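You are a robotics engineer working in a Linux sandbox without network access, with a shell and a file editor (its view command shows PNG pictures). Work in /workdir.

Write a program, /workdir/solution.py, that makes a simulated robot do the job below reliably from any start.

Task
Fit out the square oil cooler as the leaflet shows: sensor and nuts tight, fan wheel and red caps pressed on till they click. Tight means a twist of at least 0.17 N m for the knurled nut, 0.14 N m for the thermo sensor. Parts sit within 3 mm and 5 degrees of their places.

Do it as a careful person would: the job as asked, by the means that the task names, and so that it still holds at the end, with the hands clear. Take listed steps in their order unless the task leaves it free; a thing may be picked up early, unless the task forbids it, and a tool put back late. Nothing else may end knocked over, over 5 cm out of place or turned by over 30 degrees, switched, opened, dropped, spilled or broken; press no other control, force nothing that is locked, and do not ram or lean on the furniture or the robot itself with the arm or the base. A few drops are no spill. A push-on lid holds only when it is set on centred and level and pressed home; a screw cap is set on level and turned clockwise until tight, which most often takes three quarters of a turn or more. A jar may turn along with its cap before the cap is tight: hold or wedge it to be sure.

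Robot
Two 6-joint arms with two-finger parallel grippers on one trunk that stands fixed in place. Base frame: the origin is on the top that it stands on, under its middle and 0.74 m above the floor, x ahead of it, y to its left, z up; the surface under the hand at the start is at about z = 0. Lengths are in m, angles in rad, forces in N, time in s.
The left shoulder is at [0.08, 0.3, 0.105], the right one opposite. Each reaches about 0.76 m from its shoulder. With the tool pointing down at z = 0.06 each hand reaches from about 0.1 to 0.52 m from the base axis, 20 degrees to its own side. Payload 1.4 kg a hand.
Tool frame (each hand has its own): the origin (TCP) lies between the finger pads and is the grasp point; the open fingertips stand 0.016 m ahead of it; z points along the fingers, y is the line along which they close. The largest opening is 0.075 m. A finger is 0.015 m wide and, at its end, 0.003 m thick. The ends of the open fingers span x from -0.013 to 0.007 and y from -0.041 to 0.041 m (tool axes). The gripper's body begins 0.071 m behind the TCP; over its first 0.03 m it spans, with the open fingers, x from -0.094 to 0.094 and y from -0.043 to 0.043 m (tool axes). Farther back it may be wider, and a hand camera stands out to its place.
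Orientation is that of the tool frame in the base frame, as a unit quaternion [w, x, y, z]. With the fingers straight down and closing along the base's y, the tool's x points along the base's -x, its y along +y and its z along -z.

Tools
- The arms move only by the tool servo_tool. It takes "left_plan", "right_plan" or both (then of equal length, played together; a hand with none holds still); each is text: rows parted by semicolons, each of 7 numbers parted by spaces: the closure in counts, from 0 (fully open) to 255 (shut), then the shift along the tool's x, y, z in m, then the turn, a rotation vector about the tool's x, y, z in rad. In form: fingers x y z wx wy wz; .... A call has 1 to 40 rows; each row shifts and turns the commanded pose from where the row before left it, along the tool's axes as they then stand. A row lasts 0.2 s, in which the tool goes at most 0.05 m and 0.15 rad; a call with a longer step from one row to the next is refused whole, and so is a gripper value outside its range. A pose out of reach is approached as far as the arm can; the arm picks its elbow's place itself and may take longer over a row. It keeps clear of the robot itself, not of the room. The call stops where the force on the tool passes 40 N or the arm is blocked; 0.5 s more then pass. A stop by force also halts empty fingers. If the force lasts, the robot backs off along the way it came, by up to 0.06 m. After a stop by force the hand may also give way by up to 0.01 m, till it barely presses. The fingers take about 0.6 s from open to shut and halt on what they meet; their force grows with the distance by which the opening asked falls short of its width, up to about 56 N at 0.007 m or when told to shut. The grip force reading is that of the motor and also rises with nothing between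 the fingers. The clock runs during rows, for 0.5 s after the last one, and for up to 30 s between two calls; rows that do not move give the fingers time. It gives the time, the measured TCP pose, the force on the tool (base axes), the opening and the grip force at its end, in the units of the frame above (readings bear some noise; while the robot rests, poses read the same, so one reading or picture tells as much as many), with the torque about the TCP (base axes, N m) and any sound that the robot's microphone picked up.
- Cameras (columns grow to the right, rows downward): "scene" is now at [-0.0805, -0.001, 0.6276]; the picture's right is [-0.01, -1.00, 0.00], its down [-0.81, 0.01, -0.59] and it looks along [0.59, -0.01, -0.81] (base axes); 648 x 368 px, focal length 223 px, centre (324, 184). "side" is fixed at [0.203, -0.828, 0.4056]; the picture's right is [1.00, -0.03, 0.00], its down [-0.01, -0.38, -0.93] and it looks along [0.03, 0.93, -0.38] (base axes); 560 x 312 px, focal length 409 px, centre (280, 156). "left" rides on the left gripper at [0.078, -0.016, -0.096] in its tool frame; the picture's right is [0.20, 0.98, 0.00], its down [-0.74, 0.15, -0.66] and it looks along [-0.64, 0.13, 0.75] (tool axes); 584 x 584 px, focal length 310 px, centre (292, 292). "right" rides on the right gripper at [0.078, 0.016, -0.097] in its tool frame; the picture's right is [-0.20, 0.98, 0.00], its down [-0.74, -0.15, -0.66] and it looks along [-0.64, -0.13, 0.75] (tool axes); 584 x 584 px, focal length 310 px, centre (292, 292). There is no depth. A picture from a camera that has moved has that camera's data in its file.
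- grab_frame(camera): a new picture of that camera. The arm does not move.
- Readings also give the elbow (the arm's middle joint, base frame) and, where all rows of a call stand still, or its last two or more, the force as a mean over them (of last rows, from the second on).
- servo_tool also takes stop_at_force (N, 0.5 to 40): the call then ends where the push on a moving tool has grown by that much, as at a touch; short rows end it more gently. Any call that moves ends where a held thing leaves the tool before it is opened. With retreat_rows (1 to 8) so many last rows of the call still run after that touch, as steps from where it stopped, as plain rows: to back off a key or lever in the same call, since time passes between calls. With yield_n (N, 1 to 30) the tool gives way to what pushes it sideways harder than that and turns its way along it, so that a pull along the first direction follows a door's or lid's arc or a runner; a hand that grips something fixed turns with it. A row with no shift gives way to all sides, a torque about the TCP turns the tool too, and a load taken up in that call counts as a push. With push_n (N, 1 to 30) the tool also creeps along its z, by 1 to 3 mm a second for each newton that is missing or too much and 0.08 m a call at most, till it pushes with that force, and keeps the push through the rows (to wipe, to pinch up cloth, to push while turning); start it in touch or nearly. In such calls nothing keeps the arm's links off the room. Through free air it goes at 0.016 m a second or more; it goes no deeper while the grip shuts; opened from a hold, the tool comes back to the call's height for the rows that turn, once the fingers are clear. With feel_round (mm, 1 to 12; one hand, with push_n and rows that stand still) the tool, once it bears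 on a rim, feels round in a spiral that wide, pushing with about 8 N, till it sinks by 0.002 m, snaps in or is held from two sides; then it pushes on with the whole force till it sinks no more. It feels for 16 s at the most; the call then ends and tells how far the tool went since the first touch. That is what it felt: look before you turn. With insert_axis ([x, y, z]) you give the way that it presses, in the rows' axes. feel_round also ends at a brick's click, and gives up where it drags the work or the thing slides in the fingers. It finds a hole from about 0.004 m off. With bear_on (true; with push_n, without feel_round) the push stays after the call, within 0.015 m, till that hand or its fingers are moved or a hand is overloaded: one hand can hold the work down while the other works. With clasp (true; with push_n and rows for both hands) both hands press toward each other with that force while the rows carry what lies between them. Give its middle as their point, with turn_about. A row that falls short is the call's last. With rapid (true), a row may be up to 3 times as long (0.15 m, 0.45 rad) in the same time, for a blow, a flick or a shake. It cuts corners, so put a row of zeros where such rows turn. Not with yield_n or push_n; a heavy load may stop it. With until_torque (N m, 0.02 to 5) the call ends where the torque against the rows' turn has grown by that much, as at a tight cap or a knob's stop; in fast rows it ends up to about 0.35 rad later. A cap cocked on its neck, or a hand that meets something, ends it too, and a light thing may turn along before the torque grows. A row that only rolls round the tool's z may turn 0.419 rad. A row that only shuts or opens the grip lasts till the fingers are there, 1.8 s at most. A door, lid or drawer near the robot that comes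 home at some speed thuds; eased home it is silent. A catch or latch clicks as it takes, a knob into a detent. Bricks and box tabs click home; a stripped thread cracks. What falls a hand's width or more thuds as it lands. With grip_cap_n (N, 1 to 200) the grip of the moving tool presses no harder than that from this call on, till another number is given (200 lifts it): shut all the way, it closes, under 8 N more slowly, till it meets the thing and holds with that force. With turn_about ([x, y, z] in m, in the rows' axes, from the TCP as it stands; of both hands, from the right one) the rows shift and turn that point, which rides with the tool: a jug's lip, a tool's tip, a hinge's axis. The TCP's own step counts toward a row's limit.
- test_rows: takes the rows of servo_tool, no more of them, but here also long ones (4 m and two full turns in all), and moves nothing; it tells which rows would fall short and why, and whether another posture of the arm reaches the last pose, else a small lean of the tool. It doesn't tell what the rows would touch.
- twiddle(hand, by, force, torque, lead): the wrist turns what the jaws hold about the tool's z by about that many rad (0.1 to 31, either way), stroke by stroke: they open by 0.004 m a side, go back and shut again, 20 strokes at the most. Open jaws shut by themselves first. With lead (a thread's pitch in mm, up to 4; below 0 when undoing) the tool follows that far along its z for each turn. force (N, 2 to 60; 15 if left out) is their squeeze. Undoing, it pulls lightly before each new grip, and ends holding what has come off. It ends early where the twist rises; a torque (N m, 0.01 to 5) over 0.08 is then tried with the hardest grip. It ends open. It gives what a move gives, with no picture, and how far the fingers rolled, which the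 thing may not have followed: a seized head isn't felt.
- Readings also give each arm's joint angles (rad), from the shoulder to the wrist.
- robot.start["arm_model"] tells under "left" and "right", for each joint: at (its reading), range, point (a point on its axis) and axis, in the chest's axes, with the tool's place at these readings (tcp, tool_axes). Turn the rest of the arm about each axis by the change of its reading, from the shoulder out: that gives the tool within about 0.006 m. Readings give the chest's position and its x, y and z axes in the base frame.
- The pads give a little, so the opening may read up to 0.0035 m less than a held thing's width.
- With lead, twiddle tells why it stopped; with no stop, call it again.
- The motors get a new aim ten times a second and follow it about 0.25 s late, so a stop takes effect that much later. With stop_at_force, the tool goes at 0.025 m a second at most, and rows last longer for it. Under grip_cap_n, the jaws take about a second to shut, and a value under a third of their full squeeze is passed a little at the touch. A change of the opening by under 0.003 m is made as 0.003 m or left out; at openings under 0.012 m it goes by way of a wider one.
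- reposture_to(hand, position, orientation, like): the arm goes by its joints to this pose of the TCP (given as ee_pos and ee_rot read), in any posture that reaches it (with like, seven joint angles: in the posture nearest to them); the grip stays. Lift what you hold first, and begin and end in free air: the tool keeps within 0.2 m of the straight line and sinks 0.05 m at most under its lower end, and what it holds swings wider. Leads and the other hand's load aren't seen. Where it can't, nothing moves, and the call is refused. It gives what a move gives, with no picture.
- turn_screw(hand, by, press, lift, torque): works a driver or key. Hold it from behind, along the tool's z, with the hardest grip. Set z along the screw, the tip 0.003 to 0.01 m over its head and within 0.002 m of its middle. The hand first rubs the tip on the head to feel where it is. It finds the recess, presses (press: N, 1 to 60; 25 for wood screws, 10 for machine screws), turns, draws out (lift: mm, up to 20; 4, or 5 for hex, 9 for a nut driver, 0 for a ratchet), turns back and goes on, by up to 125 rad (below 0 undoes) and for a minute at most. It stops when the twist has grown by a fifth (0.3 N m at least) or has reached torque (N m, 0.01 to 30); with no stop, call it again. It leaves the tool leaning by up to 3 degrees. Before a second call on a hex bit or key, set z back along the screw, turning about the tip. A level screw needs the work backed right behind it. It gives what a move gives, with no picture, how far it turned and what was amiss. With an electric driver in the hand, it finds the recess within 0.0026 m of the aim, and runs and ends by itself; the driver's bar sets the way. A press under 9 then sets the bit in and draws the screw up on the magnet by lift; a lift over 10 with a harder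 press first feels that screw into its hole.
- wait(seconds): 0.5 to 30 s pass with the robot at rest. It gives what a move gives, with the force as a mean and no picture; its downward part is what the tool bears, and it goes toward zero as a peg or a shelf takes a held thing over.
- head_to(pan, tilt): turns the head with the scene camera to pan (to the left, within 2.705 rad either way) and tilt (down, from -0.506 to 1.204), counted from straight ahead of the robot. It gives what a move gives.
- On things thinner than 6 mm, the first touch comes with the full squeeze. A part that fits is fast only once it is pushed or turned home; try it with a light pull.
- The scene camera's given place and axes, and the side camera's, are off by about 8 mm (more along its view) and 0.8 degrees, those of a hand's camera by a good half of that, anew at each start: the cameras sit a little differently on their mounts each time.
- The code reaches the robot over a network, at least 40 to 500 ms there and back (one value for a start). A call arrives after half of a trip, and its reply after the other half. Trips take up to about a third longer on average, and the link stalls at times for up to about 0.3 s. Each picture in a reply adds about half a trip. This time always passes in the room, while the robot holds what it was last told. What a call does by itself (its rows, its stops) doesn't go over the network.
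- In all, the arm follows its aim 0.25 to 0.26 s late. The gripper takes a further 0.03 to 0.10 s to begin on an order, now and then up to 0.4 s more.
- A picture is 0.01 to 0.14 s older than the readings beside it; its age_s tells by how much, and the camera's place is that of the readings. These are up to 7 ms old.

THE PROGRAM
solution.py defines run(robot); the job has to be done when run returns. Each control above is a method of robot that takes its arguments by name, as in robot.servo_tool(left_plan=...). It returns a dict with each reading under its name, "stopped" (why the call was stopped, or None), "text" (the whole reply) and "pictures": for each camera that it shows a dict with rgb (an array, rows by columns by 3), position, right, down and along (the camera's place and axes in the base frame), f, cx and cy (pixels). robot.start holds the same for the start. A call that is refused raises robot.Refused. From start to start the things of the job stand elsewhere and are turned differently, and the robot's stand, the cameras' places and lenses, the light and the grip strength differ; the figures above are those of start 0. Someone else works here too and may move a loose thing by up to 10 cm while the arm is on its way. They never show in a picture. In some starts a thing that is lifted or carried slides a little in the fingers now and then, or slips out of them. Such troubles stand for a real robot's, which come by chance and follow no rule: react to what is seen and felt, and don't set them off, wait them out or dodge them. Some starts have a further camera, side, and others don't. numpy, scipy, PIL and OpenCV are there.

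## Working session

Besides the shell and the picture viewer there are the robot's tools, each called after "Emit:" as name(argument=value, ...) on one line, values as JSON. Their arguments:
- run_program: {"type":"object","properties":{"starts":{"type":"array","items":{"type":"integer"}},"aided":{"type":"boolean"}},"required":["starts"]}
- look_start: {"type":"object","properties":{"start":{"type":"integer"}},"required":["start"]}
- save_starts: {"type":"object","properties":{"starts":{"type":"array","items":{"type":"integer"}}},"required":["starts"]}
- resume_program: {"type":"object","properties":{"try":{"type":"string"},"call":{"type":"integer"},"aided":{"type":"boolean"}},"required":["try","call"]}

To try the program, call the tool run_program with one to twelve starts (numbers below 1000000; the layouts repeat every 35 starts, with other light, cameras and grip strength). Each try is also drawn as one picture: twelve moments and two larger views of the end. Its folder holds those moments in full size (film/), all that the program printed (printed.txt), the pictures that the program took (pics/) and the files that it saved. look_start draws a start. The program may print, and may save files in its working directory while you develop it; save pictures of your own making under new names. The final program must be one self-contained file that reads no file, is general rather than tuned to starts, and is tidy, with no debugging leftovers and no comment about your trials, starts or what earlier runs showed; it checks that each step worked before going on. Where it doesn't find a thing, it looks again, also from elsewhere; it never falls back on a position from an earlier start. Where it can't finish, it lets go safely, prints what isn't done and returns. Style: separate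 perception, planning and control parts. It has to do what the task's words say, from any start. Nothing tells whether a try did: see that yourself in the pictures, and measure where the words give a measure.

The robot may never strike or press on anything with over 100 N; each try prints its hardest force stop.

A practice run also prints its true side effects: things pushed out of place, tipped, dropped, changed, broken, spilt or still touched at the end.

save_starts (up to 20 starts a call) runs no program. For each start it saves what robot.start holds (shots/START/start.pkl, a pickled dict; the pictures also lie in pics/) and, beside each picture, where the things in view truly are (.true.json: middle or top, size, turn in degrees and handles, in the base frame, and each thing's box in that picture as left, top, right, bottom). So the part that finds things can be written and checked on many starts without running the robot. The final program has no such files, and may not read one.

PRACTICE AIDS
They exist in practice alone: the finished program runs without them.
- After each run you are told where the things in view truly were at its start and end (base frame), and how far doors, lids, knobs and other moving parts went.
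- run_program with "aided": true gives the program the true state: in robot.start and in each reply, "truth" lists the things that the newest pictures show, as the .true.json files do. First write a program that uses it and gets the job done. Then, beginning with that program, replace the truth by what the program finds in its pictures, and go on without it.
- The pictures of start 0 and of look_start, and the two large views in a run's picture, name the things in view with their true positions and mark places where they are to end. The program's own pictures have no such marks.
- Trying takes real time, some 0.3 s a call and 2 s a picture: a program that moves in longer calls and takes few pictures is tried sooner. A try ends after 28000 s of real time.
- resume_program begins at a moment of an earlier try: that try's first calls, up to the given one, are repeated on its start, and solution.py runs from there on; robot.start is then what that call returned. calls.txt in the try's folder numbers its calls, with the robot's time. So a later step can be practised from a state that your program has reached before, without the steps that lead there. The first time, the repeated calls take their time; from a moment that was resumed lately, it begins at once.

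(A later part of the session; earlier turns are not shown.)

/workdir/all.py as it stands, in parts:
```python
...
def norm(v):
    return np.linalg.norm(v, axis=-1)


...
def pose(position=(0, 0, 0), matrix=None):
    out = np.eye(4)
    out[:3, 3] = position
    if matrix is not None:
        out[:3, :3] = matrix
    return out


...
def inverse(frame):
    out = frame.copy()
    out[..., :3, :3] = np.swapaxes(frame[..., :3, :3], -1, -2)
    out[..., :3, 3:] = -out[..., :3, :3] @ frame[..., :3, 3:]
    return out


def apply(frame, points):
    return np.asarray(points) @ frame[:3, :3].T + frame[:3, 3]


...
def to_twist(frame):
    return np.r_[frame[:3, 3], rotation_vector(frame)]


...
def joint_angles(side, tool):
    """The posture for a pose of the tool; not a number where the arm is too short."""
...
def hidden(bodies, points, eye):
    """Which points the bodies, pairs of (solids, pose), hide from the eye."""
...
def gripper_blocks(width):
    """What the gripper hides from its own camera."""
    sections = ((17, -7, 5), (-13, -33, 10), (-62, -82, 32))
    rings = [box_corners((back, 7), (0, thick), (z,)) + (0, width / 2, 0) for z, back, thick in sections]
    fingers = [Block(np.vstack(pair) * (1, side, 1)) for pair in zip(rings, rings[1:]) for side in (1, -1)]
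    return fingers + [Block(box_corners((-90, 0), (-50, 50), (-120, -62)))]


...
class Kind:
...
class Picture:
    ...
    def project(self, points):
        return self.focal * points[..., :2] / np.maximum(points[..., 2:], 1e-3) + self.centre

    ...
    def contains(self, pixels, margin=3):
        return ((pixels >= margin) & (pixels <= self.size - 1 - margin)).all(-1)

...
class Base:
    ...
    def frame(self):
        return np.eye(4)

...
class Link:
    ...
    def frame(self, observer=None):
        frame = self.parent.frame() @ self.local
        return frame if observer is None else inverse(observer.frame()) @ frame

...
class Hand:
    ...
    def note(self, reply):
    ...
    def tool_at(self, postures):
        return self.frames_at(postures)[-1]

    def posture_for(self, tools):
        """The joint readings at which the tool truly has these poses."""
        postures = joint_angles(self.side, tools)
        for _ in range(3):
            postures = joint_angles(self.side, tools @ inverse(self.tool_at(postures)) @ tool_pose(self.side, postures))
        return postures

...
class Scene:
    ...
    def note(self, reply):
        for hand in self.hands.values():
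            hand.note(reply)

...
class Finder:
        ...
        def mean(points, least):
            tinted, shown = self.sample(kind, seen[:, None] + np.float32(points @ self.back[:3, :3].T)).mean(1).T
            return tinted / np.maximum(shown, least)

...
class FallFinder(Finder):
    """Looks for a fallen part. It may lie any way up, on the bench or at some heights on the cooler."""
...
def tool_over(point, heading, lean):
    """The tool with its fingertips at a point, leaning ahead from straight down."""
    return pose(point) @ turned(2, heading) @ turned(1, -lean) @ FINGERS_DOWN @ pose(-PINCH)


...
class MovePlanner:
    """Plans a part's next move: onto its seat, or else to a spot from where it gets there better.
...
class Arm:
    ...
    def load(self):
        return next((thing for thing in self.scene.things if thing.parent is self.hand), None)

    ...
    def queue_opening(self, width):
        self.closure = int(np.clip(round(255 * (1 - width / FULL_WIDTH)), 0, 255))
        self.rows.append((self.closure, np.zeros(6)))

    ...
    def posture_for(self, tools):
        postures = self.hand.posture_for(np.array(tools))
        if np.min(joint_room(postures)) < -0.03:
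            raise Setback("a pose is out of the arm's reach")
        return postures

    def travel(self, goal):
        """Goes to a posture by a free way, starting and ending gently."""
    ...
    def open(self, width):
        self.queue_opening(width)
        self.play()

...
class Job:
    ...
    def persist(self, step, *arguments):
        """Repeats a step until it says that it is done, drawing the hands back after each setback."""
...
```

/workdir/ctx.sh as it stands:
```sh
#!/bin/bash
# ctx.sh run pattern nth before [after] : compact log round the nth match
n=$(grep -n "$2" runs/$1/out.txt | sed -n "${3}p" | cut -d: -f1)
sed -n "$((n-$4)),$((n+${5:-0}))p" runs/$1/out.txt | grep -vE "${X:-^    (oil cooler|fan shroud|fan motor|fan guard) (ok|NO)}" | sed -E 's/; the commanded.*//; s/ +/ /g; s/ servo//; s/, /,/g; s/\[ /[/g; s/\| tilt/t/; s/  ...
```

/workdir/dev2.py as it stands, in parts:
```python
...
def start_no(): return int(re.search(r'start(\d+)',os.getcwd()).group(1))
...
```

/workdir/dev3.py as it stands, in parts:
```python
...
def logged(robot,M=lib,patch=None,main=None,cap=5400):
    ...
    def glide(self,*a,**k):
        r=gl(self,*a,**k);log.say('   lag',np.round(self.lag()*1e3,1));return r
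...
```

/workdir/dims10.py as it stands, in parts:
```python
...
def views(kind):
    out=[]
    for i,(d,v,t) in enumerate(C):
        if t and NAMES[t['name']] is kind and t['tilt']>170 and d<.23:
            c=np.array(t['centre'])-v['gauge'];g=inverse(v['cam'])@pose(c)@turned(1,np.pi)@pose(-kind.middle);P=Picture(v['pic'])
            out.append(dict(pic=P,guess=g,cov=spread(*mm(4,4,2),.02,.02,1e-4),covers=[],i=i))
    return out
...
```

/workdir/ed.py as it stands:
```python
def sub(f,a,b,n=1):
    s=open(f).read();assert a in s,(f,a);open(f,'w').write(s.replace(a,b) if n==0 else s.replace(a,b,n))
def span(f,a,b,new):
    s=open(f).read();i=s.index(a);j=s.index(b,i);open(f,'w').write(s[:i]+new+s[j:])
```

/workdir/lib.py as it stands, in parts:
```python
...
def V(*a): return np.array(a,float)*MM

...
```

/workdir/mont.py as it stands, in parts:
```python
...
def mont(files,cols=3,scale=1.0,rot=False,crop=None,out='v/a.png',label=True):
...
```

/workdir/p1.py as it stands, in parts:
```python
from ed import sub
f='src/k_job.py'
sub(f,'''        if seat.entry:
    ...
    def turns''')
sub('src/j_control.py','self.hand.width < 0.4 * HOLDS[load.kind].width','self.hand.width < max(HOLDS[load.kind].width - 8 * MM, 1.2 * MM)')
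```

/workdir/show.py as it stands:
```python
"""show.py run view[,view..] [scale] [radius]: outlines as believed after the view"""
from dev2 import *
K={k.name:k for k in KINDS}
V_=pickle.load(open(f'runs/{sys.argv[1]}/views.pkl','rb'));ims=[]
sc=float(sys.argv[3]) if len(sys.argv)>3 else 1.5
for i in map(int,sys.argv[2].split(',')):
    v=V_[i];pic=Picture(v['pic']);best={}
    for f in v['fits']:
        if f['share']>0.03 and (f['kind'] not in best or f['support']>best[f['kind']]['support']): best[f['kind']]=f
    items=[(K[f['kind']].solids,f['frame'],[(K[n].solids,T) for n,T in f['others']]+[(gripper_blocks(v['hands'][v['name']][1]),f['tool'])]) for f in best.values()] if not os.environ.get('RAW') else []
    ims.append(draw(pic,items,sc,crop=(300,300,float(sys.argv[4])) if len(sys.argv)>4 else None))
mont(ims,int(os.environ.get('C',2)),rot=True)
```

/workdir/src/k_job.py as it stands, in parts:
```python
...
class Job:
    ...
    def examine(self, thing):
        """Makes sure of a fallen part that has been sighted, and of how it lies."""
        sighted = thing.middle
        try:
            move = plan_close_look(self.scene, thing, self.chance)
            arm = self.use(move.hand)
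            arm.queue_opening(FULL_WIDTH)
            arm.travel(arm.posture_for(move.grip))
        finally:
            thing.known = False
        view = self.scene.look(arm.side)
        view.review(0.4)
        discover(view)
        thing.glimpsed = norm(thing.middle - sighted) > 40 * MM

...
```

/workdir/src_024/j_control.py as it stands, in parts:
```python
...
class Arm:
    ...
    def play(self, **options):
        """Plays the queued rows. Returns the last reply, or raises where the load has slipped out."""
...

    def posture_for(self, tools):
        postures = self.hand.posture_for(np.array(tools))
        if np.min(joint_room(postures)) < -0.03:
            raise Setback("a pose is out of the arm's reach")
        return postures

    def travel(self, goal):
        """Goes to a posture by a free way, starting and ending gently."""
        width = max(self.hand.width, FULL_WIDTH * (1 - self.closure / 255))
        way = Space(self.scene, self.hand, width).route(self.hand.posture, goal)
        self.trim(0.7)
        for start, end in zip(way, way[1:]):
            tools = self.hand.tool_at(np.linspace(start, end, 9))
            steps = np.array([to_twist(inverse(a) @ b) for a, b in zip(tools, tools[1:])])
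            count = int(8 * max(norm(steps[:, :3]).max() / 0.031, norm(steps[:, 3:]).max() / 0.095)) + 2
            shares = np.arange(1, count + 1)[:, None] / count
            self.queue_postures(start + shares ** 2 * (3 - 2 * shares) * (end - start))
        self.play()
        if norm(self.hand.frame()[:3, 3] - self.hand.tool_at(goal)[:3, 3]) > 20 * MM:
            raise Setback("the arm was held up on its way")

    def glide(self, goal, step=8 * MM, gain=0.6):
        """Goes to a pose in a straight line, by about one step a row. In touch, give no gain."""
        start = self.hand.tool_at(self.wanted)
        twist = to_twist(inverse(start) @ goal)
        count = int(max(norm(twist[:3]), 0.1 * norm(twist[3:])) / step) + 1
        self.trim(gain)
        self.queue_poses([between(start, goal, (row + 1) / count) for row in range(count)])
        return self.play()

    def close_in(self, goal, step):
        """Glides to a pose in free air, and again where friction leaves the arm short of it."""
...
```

```bash
cd /workdir && python3 - <<'E'
from ed import *
sub('src/k_job.py',"""            arm.queue_opening(FULL_WIDTH)
            arm.travel(arm.posture_for(move.grip))
""","""            arm.travel(arm.posture_for(move.grip))
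            arm.open(FULL_WIDTH)
""")
E
export W=165; X="^    (knurl|port|fan|oil|leaf|bench|thermo|scrap|burnt).* (ok|NO) sup" ./ctx.sh 024_start26 "does not lie" 1 10 0;  X="^    (knurl|port|fan|oil|leaf|bench|thermo|scrap|burnt).* (ok|NO) sup" ./ctx.sh 024_start26 "does not lie" 2 10 0; echo; X="^    (rubber|port|fan|oil|leaf|bench|thermo|scrap|burnt).* (ok|NO) sup" ./ctx.sh 024_start66 "needs another" 1 9 36
```

```text
#222 l 9 p [178.1 584.2 164.9] F [-2.4,-4.1,-3.5] w 30.4 0.1 
#223 view 50 rubber spacer ok 0.78 0.76 sur 1.4 d[0.8 0. 0.1] (178.2 591.8 45.2 t 0.0 -0.2 yaw 40.3) true [171. 600.] z[45. 57.] tilt 0
TAKE rubber spacer (618.7 121.6 -0.0 t -0.0 0.0 yaw 0.0) real 581 cpu 50
PLAN left score 0.47 lean 30 RELAY [358. 346. -0.] cpu 3.7
#224 l 34 p [606.1 137.1 40.9] F [-5.6,1.7,-0.6] w 35.5 0.0 
#225 view 51 rubber spacer NO 0.76 1.00 sur 5.2 d[0. 0. 0.] (618.7 121.6 -0.0 t -0.0 0.0 yaw 0.0) true [613. 134.] z[0. 12.] tilt 0
 FOUND rubber spacer (607.9 124.0 -0.0 t 0.0 -0.0 yaw -0.0) true [613. 134.] z[0. 12.] tilt 0
PRINT Setback: the rubber spacer does not lie as it seemed to.
 rubber spacer NO 0.76 1.00 sur 5.2 d[0. 0. 0.] (618.7 121.6 -0.0 t -0.0 0.0 yaw 0.0) true [613. 134.] z[0. 12.] tilt 0
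 FOUND rubber spacer (607.9 124.0 -0.0 t 0.0 -0.0 yaw -0.0) true [613. 134.] z[0. 12.] tilt 0
PRINT Setback: the rubber spacer does not lie as it seemed to.
#226 l 1 p [610.6 135.9 42.4] F [-1.8,0.7,0.4] w 35.5 0.0 
#227 r 1 p [290.8 -301.1 270.9] F [-0.3,-0.8,0.3] w 75.1 0.0 
TAKE rubber spacer (607.9 124.0 -0.0 t 0.0 -0.0 yaw -0.0) real 598 cpu 55
PLAN left score 0.47 lean 30 RELAY [359. 346. -0.] cpu 3.6
#228 l 3 p [594.6 140.4 27.2] F [6.2,-1.9,0.6] w 35.5 0.0 
#229 view 52 rubber spacer NO 0.19 1.00 sur 3.9 d[0. 0. 0.] (607.9 124.0 -0.0 t 0.0 -0.0 yaw -0.0) true [613. 134.] z[0. 12.] tilt 0
PRINT Setback: the rubber spacer does not lie as it seemed to.

 knurled nut ok 0.80 0.77 sur 1.6 d[0.5 -1.8 0.5] (539.5 -201.2 -0.0 t 0.0 0.0 yaw 0.0) true [539. -202.] z[0. 16.] tilt 0
 FALLFIND knurled nut (479.9 -55.6 -1.2 t -0.7 -0.3 yaw 0.0) [480. -56. 7.] T1 True true [480. -57.] z[0. 16.] tilt 0 yaw -31.0 cpu 1.9
TAKE knurled nut (479.9 -55.6 -1.2 t -0.7 -0.3 yaw 0.0) real 977 cpu 121
PLAN right score 0.47 lean 10 RELAY [333. -102. -0.] cpu 10.9
#382 r 30 p [477.7 -53. 60.5] F [-4.9,-3.3,-1.3] w 39.9 0.1 
#383 view 80 knurled nut ok 0.76 1.00 sur 1.7 d[-0.3 -0.3 1.3] (479.4 -56.4 -0.8 t 1.5 3.8 yaw -0.0) true [480. -57.] z[0. 16.] tilt 0
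 knurled nut ok 0.62 0.61 sur 1.1 d[-0.1 0.9 -0.9] (589.8 -167.7 -0.0 t 0.0 -0.0 yaw 0.0) true [589. -169.] z[0. 16.] tilt 0
PRINT Setback: the knurled nut needs another grip.
#384 l 1 p [291.7 301. 275.7] F [1.0,0.0,0.6] w 46.9 0.1 
#385 r 1 p [477.7 -52.9 60.5] F [-2.4,-2.7,-1.0] w 39.9 0.1 
TAKE knurled nut (479.9 -56.8 -0.6 t 1.3 3.9 yaw -0.0) real 1010 cpu 132
PLAN right score 0.46 lean 15 RELAY [333. -102. -0.] cpu 10.9
#386 r 6 p [479. -50.4 55.6] F [-4.6,-2.9,-0.5] w 39.9 0.1 
#387 view 81 knurled nut ok 0.81 1.00 sur 1.0 d[-0.7 0.6 0.8] (479.8 -56.9 -0.3 t 1.6 4.1 yaw -0.0) true [480. -57.] z[0. 16.] tilt 0
#388 r 3 p [476. -50.9 37.1] F [1.5,1.4,1.2] w 39.9 0.1  lag [-1.4 -0.1 -3. ]
#389 view 82 knurled nut ok 0.76 1.00 sur 1.2 d[-0. -0.2 0.7] (479.7 -57.0 -0.1 t 1.4 4.1 yaw -0.0) true [480. -57.] z[0. 16.] tilt 0
#390 r 2 p [476.6 -51.5 28.1] F [5.1,2.1,1.0] w 39.9 0.1  lag [-0.8 -0.3 -4.1]
#391 r 2 p [477. -51.2 24.7] F [3.9,2.4,0.1] w 39.9 0.2  lag [-0.4 0.1 -3.6]
#392 r 1 p [477.2 -51. 25.2] F [6.6,4.1,1.4] w 39.9 0.0  lag [-0.2 0.3 -3.2]
#393 r 1 p [477.4 -51.1 25.9] F [5.9,3.1,1.3] w 39.9 0.1  lag [-0.1 0.2 -2.4]
#394 r 1 p [477.9 -51.4 27.6] F [8.1,5.1,1.8] w 39.9 0.1  lag [0.4 -0. -0.7]
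#395 r 1 {G 42} p [477.1 -51.2 28.4] F [2.2,2.3,-0.7] w 22.4 38.1 
#396 r 4 p [477.5 -51.1 66.6] F [-1.8,0.1,-1.3] w 22.4 37.6 
PLAN right score 0.48 lean 15 RELAY [333. -102. -0.] cpu 4.7
#397 r 8 p [328.7 -95.7 46.4] F [4.0,3.4,-0.1] w 22.4 37.3 
#398 view 83 knurled nut ok 0.51 1.00 sur 0.7 d[0.2 1.4 0.4] (539.5 -201.2 -0.0 t 0.0 0.0 yaw 0.0) true [539. -202.] z[0. 16.] tilt 0
 knurled nut ok 0.78 0.73 sur 0.8 d[-0.1 1.4 1. ] (333.4 -101.1 18.5 t -0.1 0.2 yaw -30.3) true [335. -102.] z[17. 35.] tilt 3
#399 r 4 p [328.5 -96.7 34.8] F [1.8,1.8,1.2] w 22.4 37.7  lag [0.5 -0.1 1.9]
#400 r 3 p [327.7 -96.6 27.4] F [3.4,1.5,5.1] w 22.4 38.2  lag [-0.2 -0. 2. ]
#401 r 1 p [327.8 -96.7 27.7] F [-1.9,-0.9,0.3] w 22.4 37.4  lag [-0.1 -0.1 0.3]
#402 r 1 p [327.4 -97.3 27.6] F [-0.9,-0.1,0.2] w 34.5 0.0 
#403 r 3 p [328.1 -97.3 46.2] F [-0.2,0.8,-1.5] w 34.5 0.1 
```

```bash
cd /workdir && export W=165; X="^    (knurl|port|fan|oil|leaf|bench|thermo|scrap|burnt).* (ok|NO) sup" ./ctx.sh 024_start26 "does not lie" 2 0 26 | grep -v "^#2.. r"; X="^    (rubber|port|fan|oil|leaf|bench|thermo|scrap|burnt).* (ok|NO) sup" ./ctx.sh 024_start66 "did not get" 1 27 0;  C=2 python3 show.py 024_start26 51,52 2 130
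```

```text
PRINT Setback: the rubber spacer does not lie as it seemed to.
#230 l 1 p [589.9 141.8 20.2] F [-2.4,0.8,-2.9] w 35.5 0.0 
LOOK_ABOUT ['fan shroud','burnt insulator','rubber spacer']
#232 l 9 p [473.8 148.2 190.7] F [3.3,-0.9,2.4] w 35.5 0.2 
#233 view 53 FOUND rubber spacer (623.7 122.0 -0.0 t -0.0 0.0 yaw 0.0) true [613. 134.] z[0. 12.] tilt 0
TAKE rubber spacer (623.7 122.0 -0.0 t -0.0 0.0 yaw 0.0) real 612 cpu 61
PLAN left score 0.44 lean 35 RELAY [359. 346. -0.] cpu 3.4
#234 l 9 p [609.8 136.2 44.8] F [0.2,-0.2,0.7] w 35.5 0.1 
#235 view 54 rubber spacer ok 0.73 1.00 sur 1.8 d[-0.5 0.8 3.4] (621.7 122.8 0.0 t -0.0 0.0 yaw 0.0) true [613. 134.] z[0. 12.] tilt 0
#236 l 3 p [614.4 136.3 35.9] F [4.3,-1.5,1.5] w 35.5 0.1  lag [1.9 -1.3 12.8]
#237 view 55 rubber spacer ok 0.74 1.00 sur 1.3 d[-0.5 0.8 1. ] (620.6 123.2 0.0 t -0.0 0.0 yaw 0.0) true [613. 134.] z[0. 12.] tilt 0
#238 l 2 p [611.7 138.6 16.6] F [1.6,-0.6,0.0] w 35.5 0.0  lag [0.2 0.3 0.4]
#239 l 3 p [610.7 138.5 11.2] F [-1.4,0.3,1.5] w 35.5 0.1  lag [-0.5 0.3 -0.7]
#240 l 1 {G 20} p [611.6 137.4 10.9] F [-7.7,2.0,0.0] w 18.5 17.2 
#241 l 3 p [609.9 138.4 30.3] F [-2.6,1.2,-1.3] w 18.5 16.4 
PLAN left score 0.51 lean 35 RELAY [359. 346. -0.] cpu 2.9
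#242 l 17 p [348. 353.4 30.2] F [3.2,-0.7,0.2] w 18.5 17.2 
#243 view 56
 knurled nut ok 0.56 1.00 sur 2.2 d[-1. 0.3 0.1] (302.6 214.0 121.7 t 3.7 -0.8 yaw 49.5) true [305. 214.] z[121. 137.] tilt 0
TAKE knurled nut (590.2 -167.5 -0.0 t 0.0 -0.0 yaw 0.0) real 2967 cpu 185
PLAN right score 0.73 lean 20 RELAY [243. -62. -0.] cpu 1.0
#612 l 8 p [291.4 299.3 275.4] F [0.2,-2.0,1.7] w 34.2 0.1 
#613 r 17 p [574.5 -167.7 57.2] F [-9.1,-2.7,-2.4] w 39.9 0.1 
#614 view 111 knurled nut ok 0.68 1.00 sur 0.9 d[-0.3 0. -0. ] (590.2 -167.5 -0.0 t 0.0 -0.0 yaw 0.0) true [589. -169.] z[0. 16.] tilt 0
#615 r 4 p [579.7 -166.4 39.1] F [0.6,0.7,0.0] w 39.9 0.0  lag [-0.4 -1.9 -1.5]
#616 view 112 knurled nut ok 0.74 1.00 sur 0.7 d[0.3 -0.2 0.9] (590.2 -167.5 -0.0 t 0.0 -0.0 yaw 0.0) true [589. -169.] z[0. 16.] tilt 0
#617 r 2 p [586.2 -164.3 32.8] F [-7.0,-1.4,-1.4] w 39.9 0.1  lag [1.9 -0.4 -0.3]
#618 r 3 p [583.7 -164.8 25.7] F [0.9,0.2,1.2] w 39.9 0.0  lag [-0.6 -1. -3.2]
#619 r 1 p [583. -164.7 25.7] F [-5.9,-1.9,-1.3] w 39.9 0.0  lag [-1.3 -0.9 -3. ]
#620 r 1 p [584.2 -163.3 22.9] F [1.4,-0.3,2.3] w 39.8 0.1  lag [-0.1 0.4 -5.8]
#621 r 1 p [583.8 -163.6 23. ] F [-6.6,-2.6,-1.8] w 39.9 0.1  lag [-0.5 0.1 -5.6]
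#622 r 1 p [583.3 -163.9 23.4] F [-2.9,-1.2,-1.7] w 39.9 0.1 
#623 r 4 p [572.6 -165.2 60. ] F [5.1,1.2,1.7] w 39.9 0.0 
PRINT Setback: the fingers did not get hold of the knurled nut.
```

View /workdir/v/a.png

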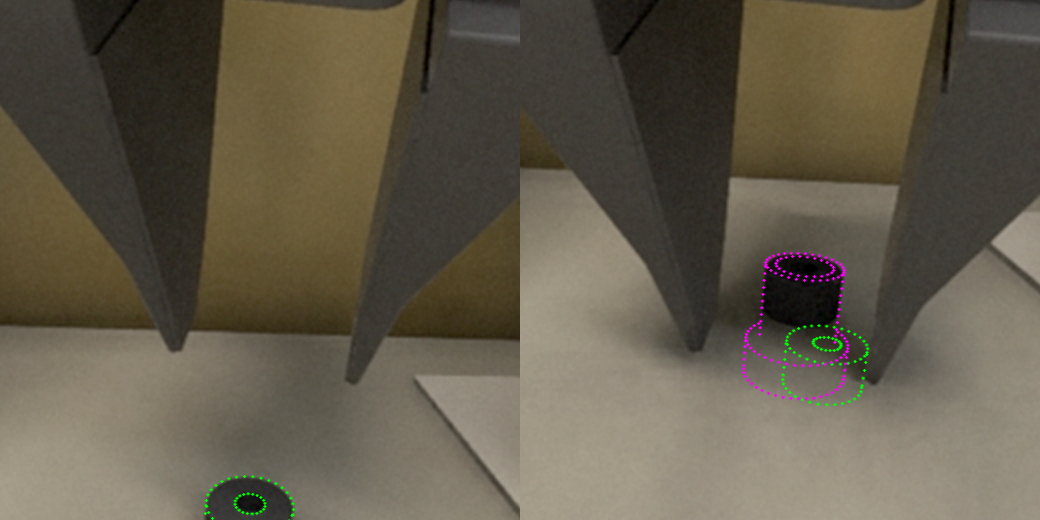

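```bash
cd /workdir && sed -n 1,60p src/d_tracker.py | grep -n "read_pose" ; cat > t6.py <<'E'
from dev2 import *
def rp(r,side): return pose(np.array(r[side+'_ee_pos']),Rotation.from_quat(np.roll(r[side+'_ee_rot'],-1)).as_matrix())
for s in (26,66,54,69,28):
    run=f'runs/024_start{s}';V=pickle.load(open(run+'/views.pkl','rb'));st=pickle.load(open(run+'/start.pkl','rb'));out=[]
    cp=lambda p:pose(np.array(p['position']),np.array([p['right'],p['down'],p['along']]).T)
    M={h:inverse(rp(st,h))@cp(st['pictures'][h]) for h in BASES}
    for i,v in enumerate(V):
        h=v['name']
        if h=='scene': continue
        T=cp(v['pic'])@inverse(M[h]);R=rp(v['reply'],h);out.append((i,norm(T[:3,3]-R[:3,3])*1e3,norm(R[:3,3]-BASES[h]),norm(to_twist(inverse(T)@R)[3:])/DEG))
    o=np.array(out);print(s,'median',np.median(o[:,1]),np.median(o[:,3]),[(int(i),round(d,1),round(r,2)) for i,d,r,a in out if d>.8]);del V
calls=pickle.load(open(run+'/calls.pkl','rb'));print([c[3] for c in calls if c[1]=='grab_frame'][5]);print({k:v for k,v in st['pictures']['left'].items() if k!='rgb'});print(calls[-1][3]['text'])
E
python3 t6.py | sed 's/np.float64//g'
```

```text
12:        self.read_pose = pose(data["position"], Rotation.from_matrix(axes).as_matrix())
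26 median 0.6375437065980137 0.1310205494056924 [(8, (1.0), (0.43)), (9, (0.9), (0.42)), (10, (0.9), (0.3)), (11, (1.4), (0.48)), (13, (1.0), (0.19)), (17, (0.9), (0.19)), (18, (0.8), (0.19)), (20, (0.9), (0.21)), (24, (1.3), (0.26)), (25, (1.1), (0.26)), (30, (1.0), (0.31)), (31, (1.2), (0.32)), (32, (1.0), (0.32)), (36, (0.9), (0.29)), (40, (0.9), (0.19)), (51, (1.5), (0.57)), (52, (2.5), (0.56)), (54, (0.9), (0.58)), (55, (1.3), (0.58)), (62, (1.4), (0.39)), (65, (0.9), (0.47)), (74, (1.0), (0.3)), (75, (0.9), (0.3)), (76, (1.4), (0.29)), (79, (0.9), (0.7)), (86, (1.0), (0.43)), (87, (0.9), (0.44)), (88, (0.8), (0.29)), (89, (0.9), (0.29)), (93, (0.8), (0.3)), (114, (1.0), (0.32)), (115, (0.9), (0.31)), (116, (1.1), (0.31)), (121, (0.9), (0.39)), (123, (0.9), (0.39)), (124, (0.8), (0.39))]
66 median 0.41829078448876517 0.09133697087720977 [(4, (1.0), (0.29)), (11, (1.1), (0.34)), (35, (0.9), (0.4)), (51, (0.8), (0.38)), (56, (1.0), (0.22)), (57, (0.9), (0.22)), (70, (1.0), (0.23)), (80, (0.9), (0.49)), (103, (1.3), (0.31)), (120, (0.8), (0.33))]
54 median 0.3536728248495927 0.1198508279716228 [(30, (0.8), (0.14)), (42, (0.8), (0.28)), (67, (1.0), (0.3)), (83, (1.0), (0.14))]
69 median 0.5642729965100632 0.14044067341183358 [(5, (1.0), (0.24)), (6, (1.0), (0.43)), (10, (1.3), (0.5)), (17, (1.3), (0.33)), (19, (1.1), (0.37)), (24, (0.9), (0.44)), (28, (0.9), (0.26)), (48, (0.8), (0.29)), (54, (1.4), (0.39)), (60, (0.8), (0.32)), (62, (1.6), (0.31)), (73, (1.1), (0.3)), (74, (0.8), (0.3)), (85, (1.2), (0.49)), (90, (0.9), (0.15)), (95, (1.1), (0.3)), (96, (0.8), (0.34)), (101, (0.9), (0.21)), (102, (0.8), (0.22)), (103, (1.0), (0.49)), (105, (0.8), (0.3)), (113, (1.1), (0.29)), (117, (1.0), (0.3)), (118, (0.9), (0.3)), (119, (1.0), (0.34)), (120, (1.3), (0.34))]
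28 median 0.44803494711660113 0.10891290342068664 [(5, (0.9), (0.24)), (10, (1.3), (0.49)), (31, (1.1), (0.41)), (43, (1.2), (0.31)), (46, (1.0), (0.26)), (47, (1.1), (0.26)), (51, (1.1), (0.39)), (60, (0.8), (0.3)), (67, (0.8), (0.33)), (89, (1.1), (0.33)), (95, (1.0), (0.29)), (99, (1.1), (0.65)), (100, (1.2), (0.66)), (103, (0.9), (0.3)), (104, (1.0), (0.33))]
{'stopped': None, 'text': 'taken', 'taken': ''}
{'position': array([0.32, 0.28, 0.22]), 'right': array([-0.2 ,  0.98, -0.  ]), 'down': array([0.74, 0.16, 0.65]), 'along': array([ 0.64,  0.13, -0.76]), 'f': 310.3, 'cx': 292.0, 'cy': 292.0, 'age_s': 0.093}
time: 1276.8
left_ee_pos: [0.2918, 0.2994, 0.2735]
left_ee_rot: [0.313, 0.001, 0.95, -0.002]
left_wrist_force: [1.8, -0.4, 1.4]
left_ft_torque: [-0.02, 0.02, -0.04]
left_width: 0.0343
left_grip_force: 0.1
left_joint angles: [0.0, -0.398, 0.0, 1.599, 1.304, 1.566, 0.0]
left_elbow: [-0.0221, 0.3, 0.3479]
right_ee_pos: [0.291, -0.2999, 0.2736]
right_ee_rot: [0.315, 0.0, 0.949, -0.002]
right_wrist_force: [-0.4, -0.7, -0.5]
right_ft_torque: [0.02, -0.02, -0.02]
right_width: 0.0339
right_grip_force: 0.1
right_joint angles: [0.005, -0.403, 0.0, 1.602, 1.304, 1.578, 0.003]
right_elbow: [-0.024, -0.3001, 0.348]
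left joints allow a turn about the tool's z of: [2.269, -2.269]
chest position: [0.0, -0.0001, 0.105]
chest axes: [[1.0, 0.0, 0.0], [0.0, 1.0, 0.0], [0.0, 0.0, 1.0]]
head pan, tilt: [0.597, 0.997]
```

```bash
cd /workdir && cat > solution.py <<'E'
import sys; sys.path.insert(0,'/workdir')
import dev3,dev2
from dev2 import *
def main(log):
    job=Job(log);job.persist(job.survey);sc=job.scene;arm=job.use(sc.hands['left'])
    T=lambda x,y,h:tool_over(mm(x,y,h),-20*DEG,30*DEG)
    def watch(tag):
        z=[arm.hand.read_pose[:3,3]]
        for k in range(6): sc.note(log.wait(seconds=.5+.07*k));z.append(arm.hand.read_pose[:3,3])
        z=(np.array(z)-z[-1])*1e3;print(tag,'z',np.round(z[:,2],1),'x',np.round(z[:,0],1))
    for k in range(2):
        arm.travel(arm.posture_for(T(612,130,60)));watch('travel')
        arm.travel(arm.posture_for(T(600,132,46)));watch('short')
        arm.glide(T(600,132,66),6*MM);watch('up')
        arm.glide(T(600,132,49),6*MM);watch('down')
        arm.travel(PARKED)
def run(robot): dev3.logged(robot,main=main,cap=400)
E
```

```text
(no output)
```

Emit:
run_program(starts=[26], aided=true)

```text
start 26: the program ran to its end; ended at 141 s after 78 calls; force stops 0; side effects: none; picture: runs/025_start26/film.png
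truly, at the start (base frame, m): square oil cooler middle [0.244, 0.529, 0.069], turned -179.0 degrees; fan shroud middle [0.192, 0.779, 0.03], turned -77.0 degrees; fan motor middle [0.461, 0.655, 0.02], turned -106.0 degrees; fan guard middle [0.262, 0.171, 0.009], turned 91.0 degrees; rubber spacer middle [0.492, 0.561, 0.006], turned -111.0 degrees; rubber spacer middle [0.47, 0.473, 0.006], turned 108.0 degrees; rubber spacer middle [0.343, 0.294, 0.006], turned 125.0 degrees; rubber spacer middle [0.613, 0.134, 0.006], turned -144.0 degrees; fan wheel middle [0.62, 0.821, 0.012], turned 7.0 degrees; knurled nut middle [0.416, 0.142, 0.008], turned -105.0 degrees; knurled nut middle [0.458, 0.285, 0.008], turned 180.0 degrees; knurled nut middle [0.405, 0.288, 0.008], turned -121.0 degrees; knurled nut middle [0.478, 0.165, 0.008], turned 112.0 degrees; port cap middle [0.457, 0.738, 0.008], turned -23.0 degrees; port cap middle [0.458, 0.388, 0.008], turned -32.0 degrees; thermo sensor middle [0.393, 0.384, 0.018], turned -135.0 degrees
truly, at the end (base frame, m): square oil cooler middle [0.244, 0.529, 0.069], turned -179.0 degrees; fan shroud middle [0.192, 0.779, 0.03], turned -77.0 degrees; fan motor middle [0.461, 0.655, 0.02], turned -106.0 degrees; fan guard middle [0.262, 0.171, 0.009], turned 91.0 degrees; rubber spacer middle [0.492, 0.561, 0.006], turned -111.0 degrees; rubber spacer middle [0.47, 0.473, 0.006], turned 108.0 degrees; rubber spacer middle [0.343, 0.294, 0.006], turned 125.0 degrees; rubber spacer middle [0.613, 0.134, 0.006], turned -144.0 degrees; fan wheel middle [0.62, 0.821, 0.012], turned 7.0 degrees; knurled nut middle [0.416, 0.142, 0.008], turned -105.0 degrees; knurled nut middle [0.458, 0.285, 0.008], turned 180.0 degrees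; knurled nut middle [0.405, 0.288, 0.008], turned -121.0 degrees; knurled nut middle [0.478, 0.165, 0.008], turned 112.0 degrees; port cap middle [0.457, 0.738, 0.008], turned -23.0 degrees; port cap middle [0.458, 0.388, 0.008], turned -32.0 degrees; thermo sensor middle [0.393, 0.384, 0.018], turned -135.0 degrees
travel z [1.2 0.8 0.5 0.4 0.3 0.1 0. ] x [0.6 0.5 0.1 0.1 0.1 0.  0. ]
short z [ 0.6 -1.  -0.8 -0.6 -0.5 -0.2  0. ] x [ 1.4 -0.6 -0.5 -0.4 -0.3 -0.1  0. ]
up z [-4.9 -0.3 -0.2 -0.1  0.   0.1  0. ] x [-0.9 -0.3 -0.2 -0.2 -0.2 -0.1  0. ]
down z [ 0.1 -0.1 -0.1 -0.1 -0.1 -0.1  0. ] x [0.2 0.2 0.1 0.1 0.1 0.  0. ]
travel z [2.4 0.5 0.3 0.2 0.  0.1 0. ] x [1.  0.3 0.3 0.2 0.1 0.1 0. ]
short z [ 1.3 -0.5 -0.4 -0.3 -0.2  0.   0. ] x [ 3.6 -0.4 -0.3 -0.2 -0.1  0.   0. ]
up z [-0.2 -0.1 -0.1 -0.1  0.   0.   0. ] x [-0.3 -0.2 -0.2 -0.2 -0.1 -0.1  0. ]
down z [0.4 0.3 0.2 0.2 0.1 0.1 0. ] x [0.3 0.2 0.2 0.1 0.1 0.  0. ]
calls 78 views 10 real s 156
```

```bash
cd /workdir; cat > t6.py <<'E'
from dev2 import *
def rp(r,side): return pose(np.array(r[side+'_ee_pos']),Rotation.from_quat(np.roll(r[side+'_ee_rot'],-1)).as_matrix())
cp=lambda p:pose(np.array(p['position']),Rotation.from_matrix(np.array([p['right'],p['down'],p['along']]).T).as_matrix())
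for s in (26,54,69):
    run=f'runs/024_start{s}';V=pickle.load(open(run+'/views.pkl','rb'));st=pickle.load(open(run+'/start.pkl','rb'));out=[];calls={c[0]:c for c in pickle.load(open(run+'/calls.pkl','rb'))}
    M={h:inverse(rp(st,h))@cp(st['pictures'][h]) for h in BASES}
    if s==26: print(V[20]['pic']['position'].tolist(),V[20]['pic']['right'].tolist(),V[20]['reply']['left_ee_rot'],V[20]['reply']['left_ee_pos'])
    for i,v in enumerate(V):
        h=v['name']
        if h!='left': continue
        T=cp(v['pic'])@inverse(M[h]);R=rp(v['reply'],h);dq=joint_angles(h,T)-joint_angles(h,R);e=joint_angles(h,calls[v['n']][4][h])-joint_angles(h,R)
        out.append(np.r_[(T[:3,3]-R[:3,3])*1e3,dq*1e3,e*1e3])
    o=np.array(out);print(s,'mean',o[:,:9].mean(0),'\n   sd',o[:,:9].std(0),'\n corr',np.array([np.corrcoef(o[:,3+j],o[:,9+j])[0,1] for j in range(6)]),np.percentile(norm(o[:,:3]),[5,25,50,90]));del V
E
python3 t6.py; for s in 54 65 66 67 69 26 28; do awk '/^PLAN.*seat/{n=0;on=1} on&&/ pic /{n++} /^LEAVE_ON_SEAT/{printf "%d ",n-1;on=0} END{print ""}' runs/024_start$s/out.txt; done
```

```text
[0.1343, 0.4097, 0.1657] [-0.9894, 0.1426, 0.0275] [0.012, -0.574, 0.818, 0.032] [0.1438, 0.4954, 0.0739]
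26 mean [ 0.01 -0.42 -0.25 -0.43  0.47  0.2   0.93  0.11 -1.49] 
   sd [0.36 0.31 0.33 1.15 2.1  3.65 1.9  1.17 1.33] 
 corr [-0.07  0.16  0.1  -0.12  0.21  0.04] [0.32 0.46 0.64 0.98]
54 mean [ 0.01  0.09  0.08 -0.64  0.92 -1.16  0.74  1.47 -0.49] 
   sd [0.22 0.27 0.21 1.21 1.41 1.63 1.2  1.06 1.26] 
 corr [ 0.2  -0.08  0.05 -0.1   0.12 -0.05] [0.14 0.26 0.35 0.64]
69 mean [-0.   -0.15  0.13 -0.63  0.69 -1.24  0.51  1.41 -0.71] 
   sd [0.37 0.34 0.35 1.53 1.52 2.25 2.07 1.44 1.51] 
 corr [ 0.23 -0.09  0.1   0.09  0.11  0.13] [0.21 0.38 0.52 0.94]
1 1 1 1 1 1 1 1 1 1 1 1 1 1 1 
1 1 1 1 1 1 1 1 1 1 1 1 1 1 1 
1 1 1 1 1 1 1 1 1 1 1 1 1 1 2 
1 1 1 1 1 1 1 1 1 1 1 1 1 1 1 
1 1 1 1 1 1 2 1 1 1 1 1 1 1 1 
1 1 1 1 1 1 2 1 1 1 1 1 1 1 1 
1 1 1 1 1 1 1 1 2 1 1 1 1 1 1 
```

```bash
cd /workdir && python3 - <<'E'
from ed import *
f='src/j_control.py'
sub(f,"""    def posture_for(self, tools):
        postures = self.hand.posture_for(np.array(tools))""","""    def settle(self):
        \"\"\"A stretched arm may still be swaying when a move ends.\"\"\"
        for _ in range(4):
            before = self.hand.read_pose[:3, 3]
            if norm(before - BASES[self.side]) > 0.47:
                self.scene.note(self.robot.wait(seconds=0.5))
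            if norm(self.hand.read_pose[:3, 3] - before) < 1.5 * MM:
                break

    def posture_for(self, tools):
        postures = self.hand.posture_for(np.array(tools))""")
sub(f,"""        self.play()
        if norm(self.hand.frame()[:3, 3] - self.hand.tool_at(goal)""","""        self.play()
        self.settle()
        if norm(self.hand.frame()[:3, 3] - self.hand.tool_at(goal)""")
sub(f,"""for row in range(count)])
        return self.play()
""","""for row in range(count)])
        self.play()
        self.settle()
""")
E
grep -n "glide(.*)\[" src/*.py; ls v | head -50 | tr '\n' ' '
```

```text
a.png b.png 
```

```bash
cd /workdir && cat > t6.py <<'E'
from dev2 import *
best=[]
for s in (54,65,28):
    V=pickle.load(open(f'runs/024_start{s}/views.pkl','rb'))
    for v in V:
        L=[T for n,T in v['things'] if n=='leaflet']
        if v['name']=='scene' or not L: continue
        P=Picture(v['pic']);c=apply(inverse(v['cam'])@L[0],mm((148,210,265),(148,-210,265),(0,-210,3),(0,210,3)));u=P.project(c)
        if (c[:,2]>0).all() and P.contains(u,-25).all():
            q,w,F=v['hands'][v['name']];g=np.array([c[0]+a*(c[1]-c[0])+b*(c[3]-c[0]) for a in np.linspace(0,1,8) for b in np.linspace(0,1,6)])
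            hid=hidden([(gripper_blocks(w),inverse(v['cam'])@F)],g,np.zeros(3)).mean()
            best.append((cv2.contourArea(np.float32(u))*(1-hid)**3,cv2.warpPerspective(np.ascontiguousarray(v['pic']['rgb'][...,::-1]),cv2.getPerspectiveTransform(np.float32(u),np.float32([[0,0],[700,0],[700,500],[0,500]])),(700,500),flags=cv2.INTER_CUBIC)))
    del V
best.sort(key=lambda b:-b[0]);print([int(b[0]) for b in best[:4]]);mont([b[1] for b in best[:2]],2)
E
python3 t6.py
```

```text
[15712, 15404, 14674, 14267]
```

View /workdir/v/a.png

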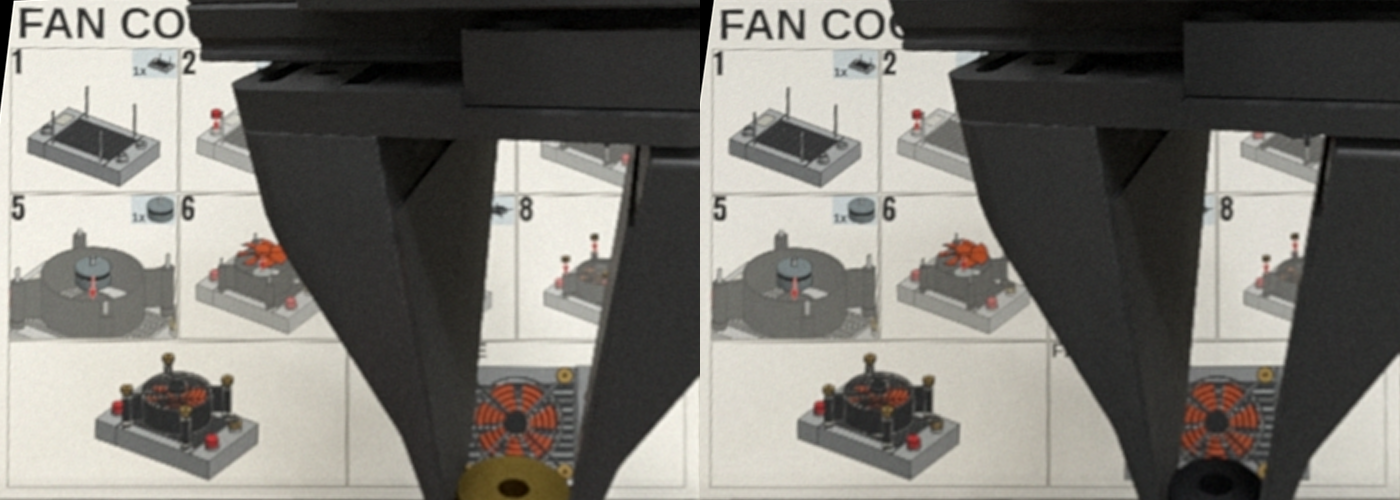

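```bash
cd /workdir && python3 -c "import lib" && cat > stub_drops.py <<'E'
import sys; sys.path.insert(0,'/workdir')
import dev3,dev2,drops
def patch(M,log):
    s=dev2.start_no()
    if s in (18,72,74,75,80,83,86,92): drops.patch(M,log,dict(sensor=1,cap=.8,spacer=.5,nut=.75))
    if s in (20,93,94,99): drops.patch(M,log,dict(shroud=1,motor=1,wheel=1,guard=1,nut=.5))
def run(robot): dev3.logged(robot,patch=patch,cap=3800)
E
cp stub_drops.py solution.py; cp -r src src_026
```

```text
(no output)
```

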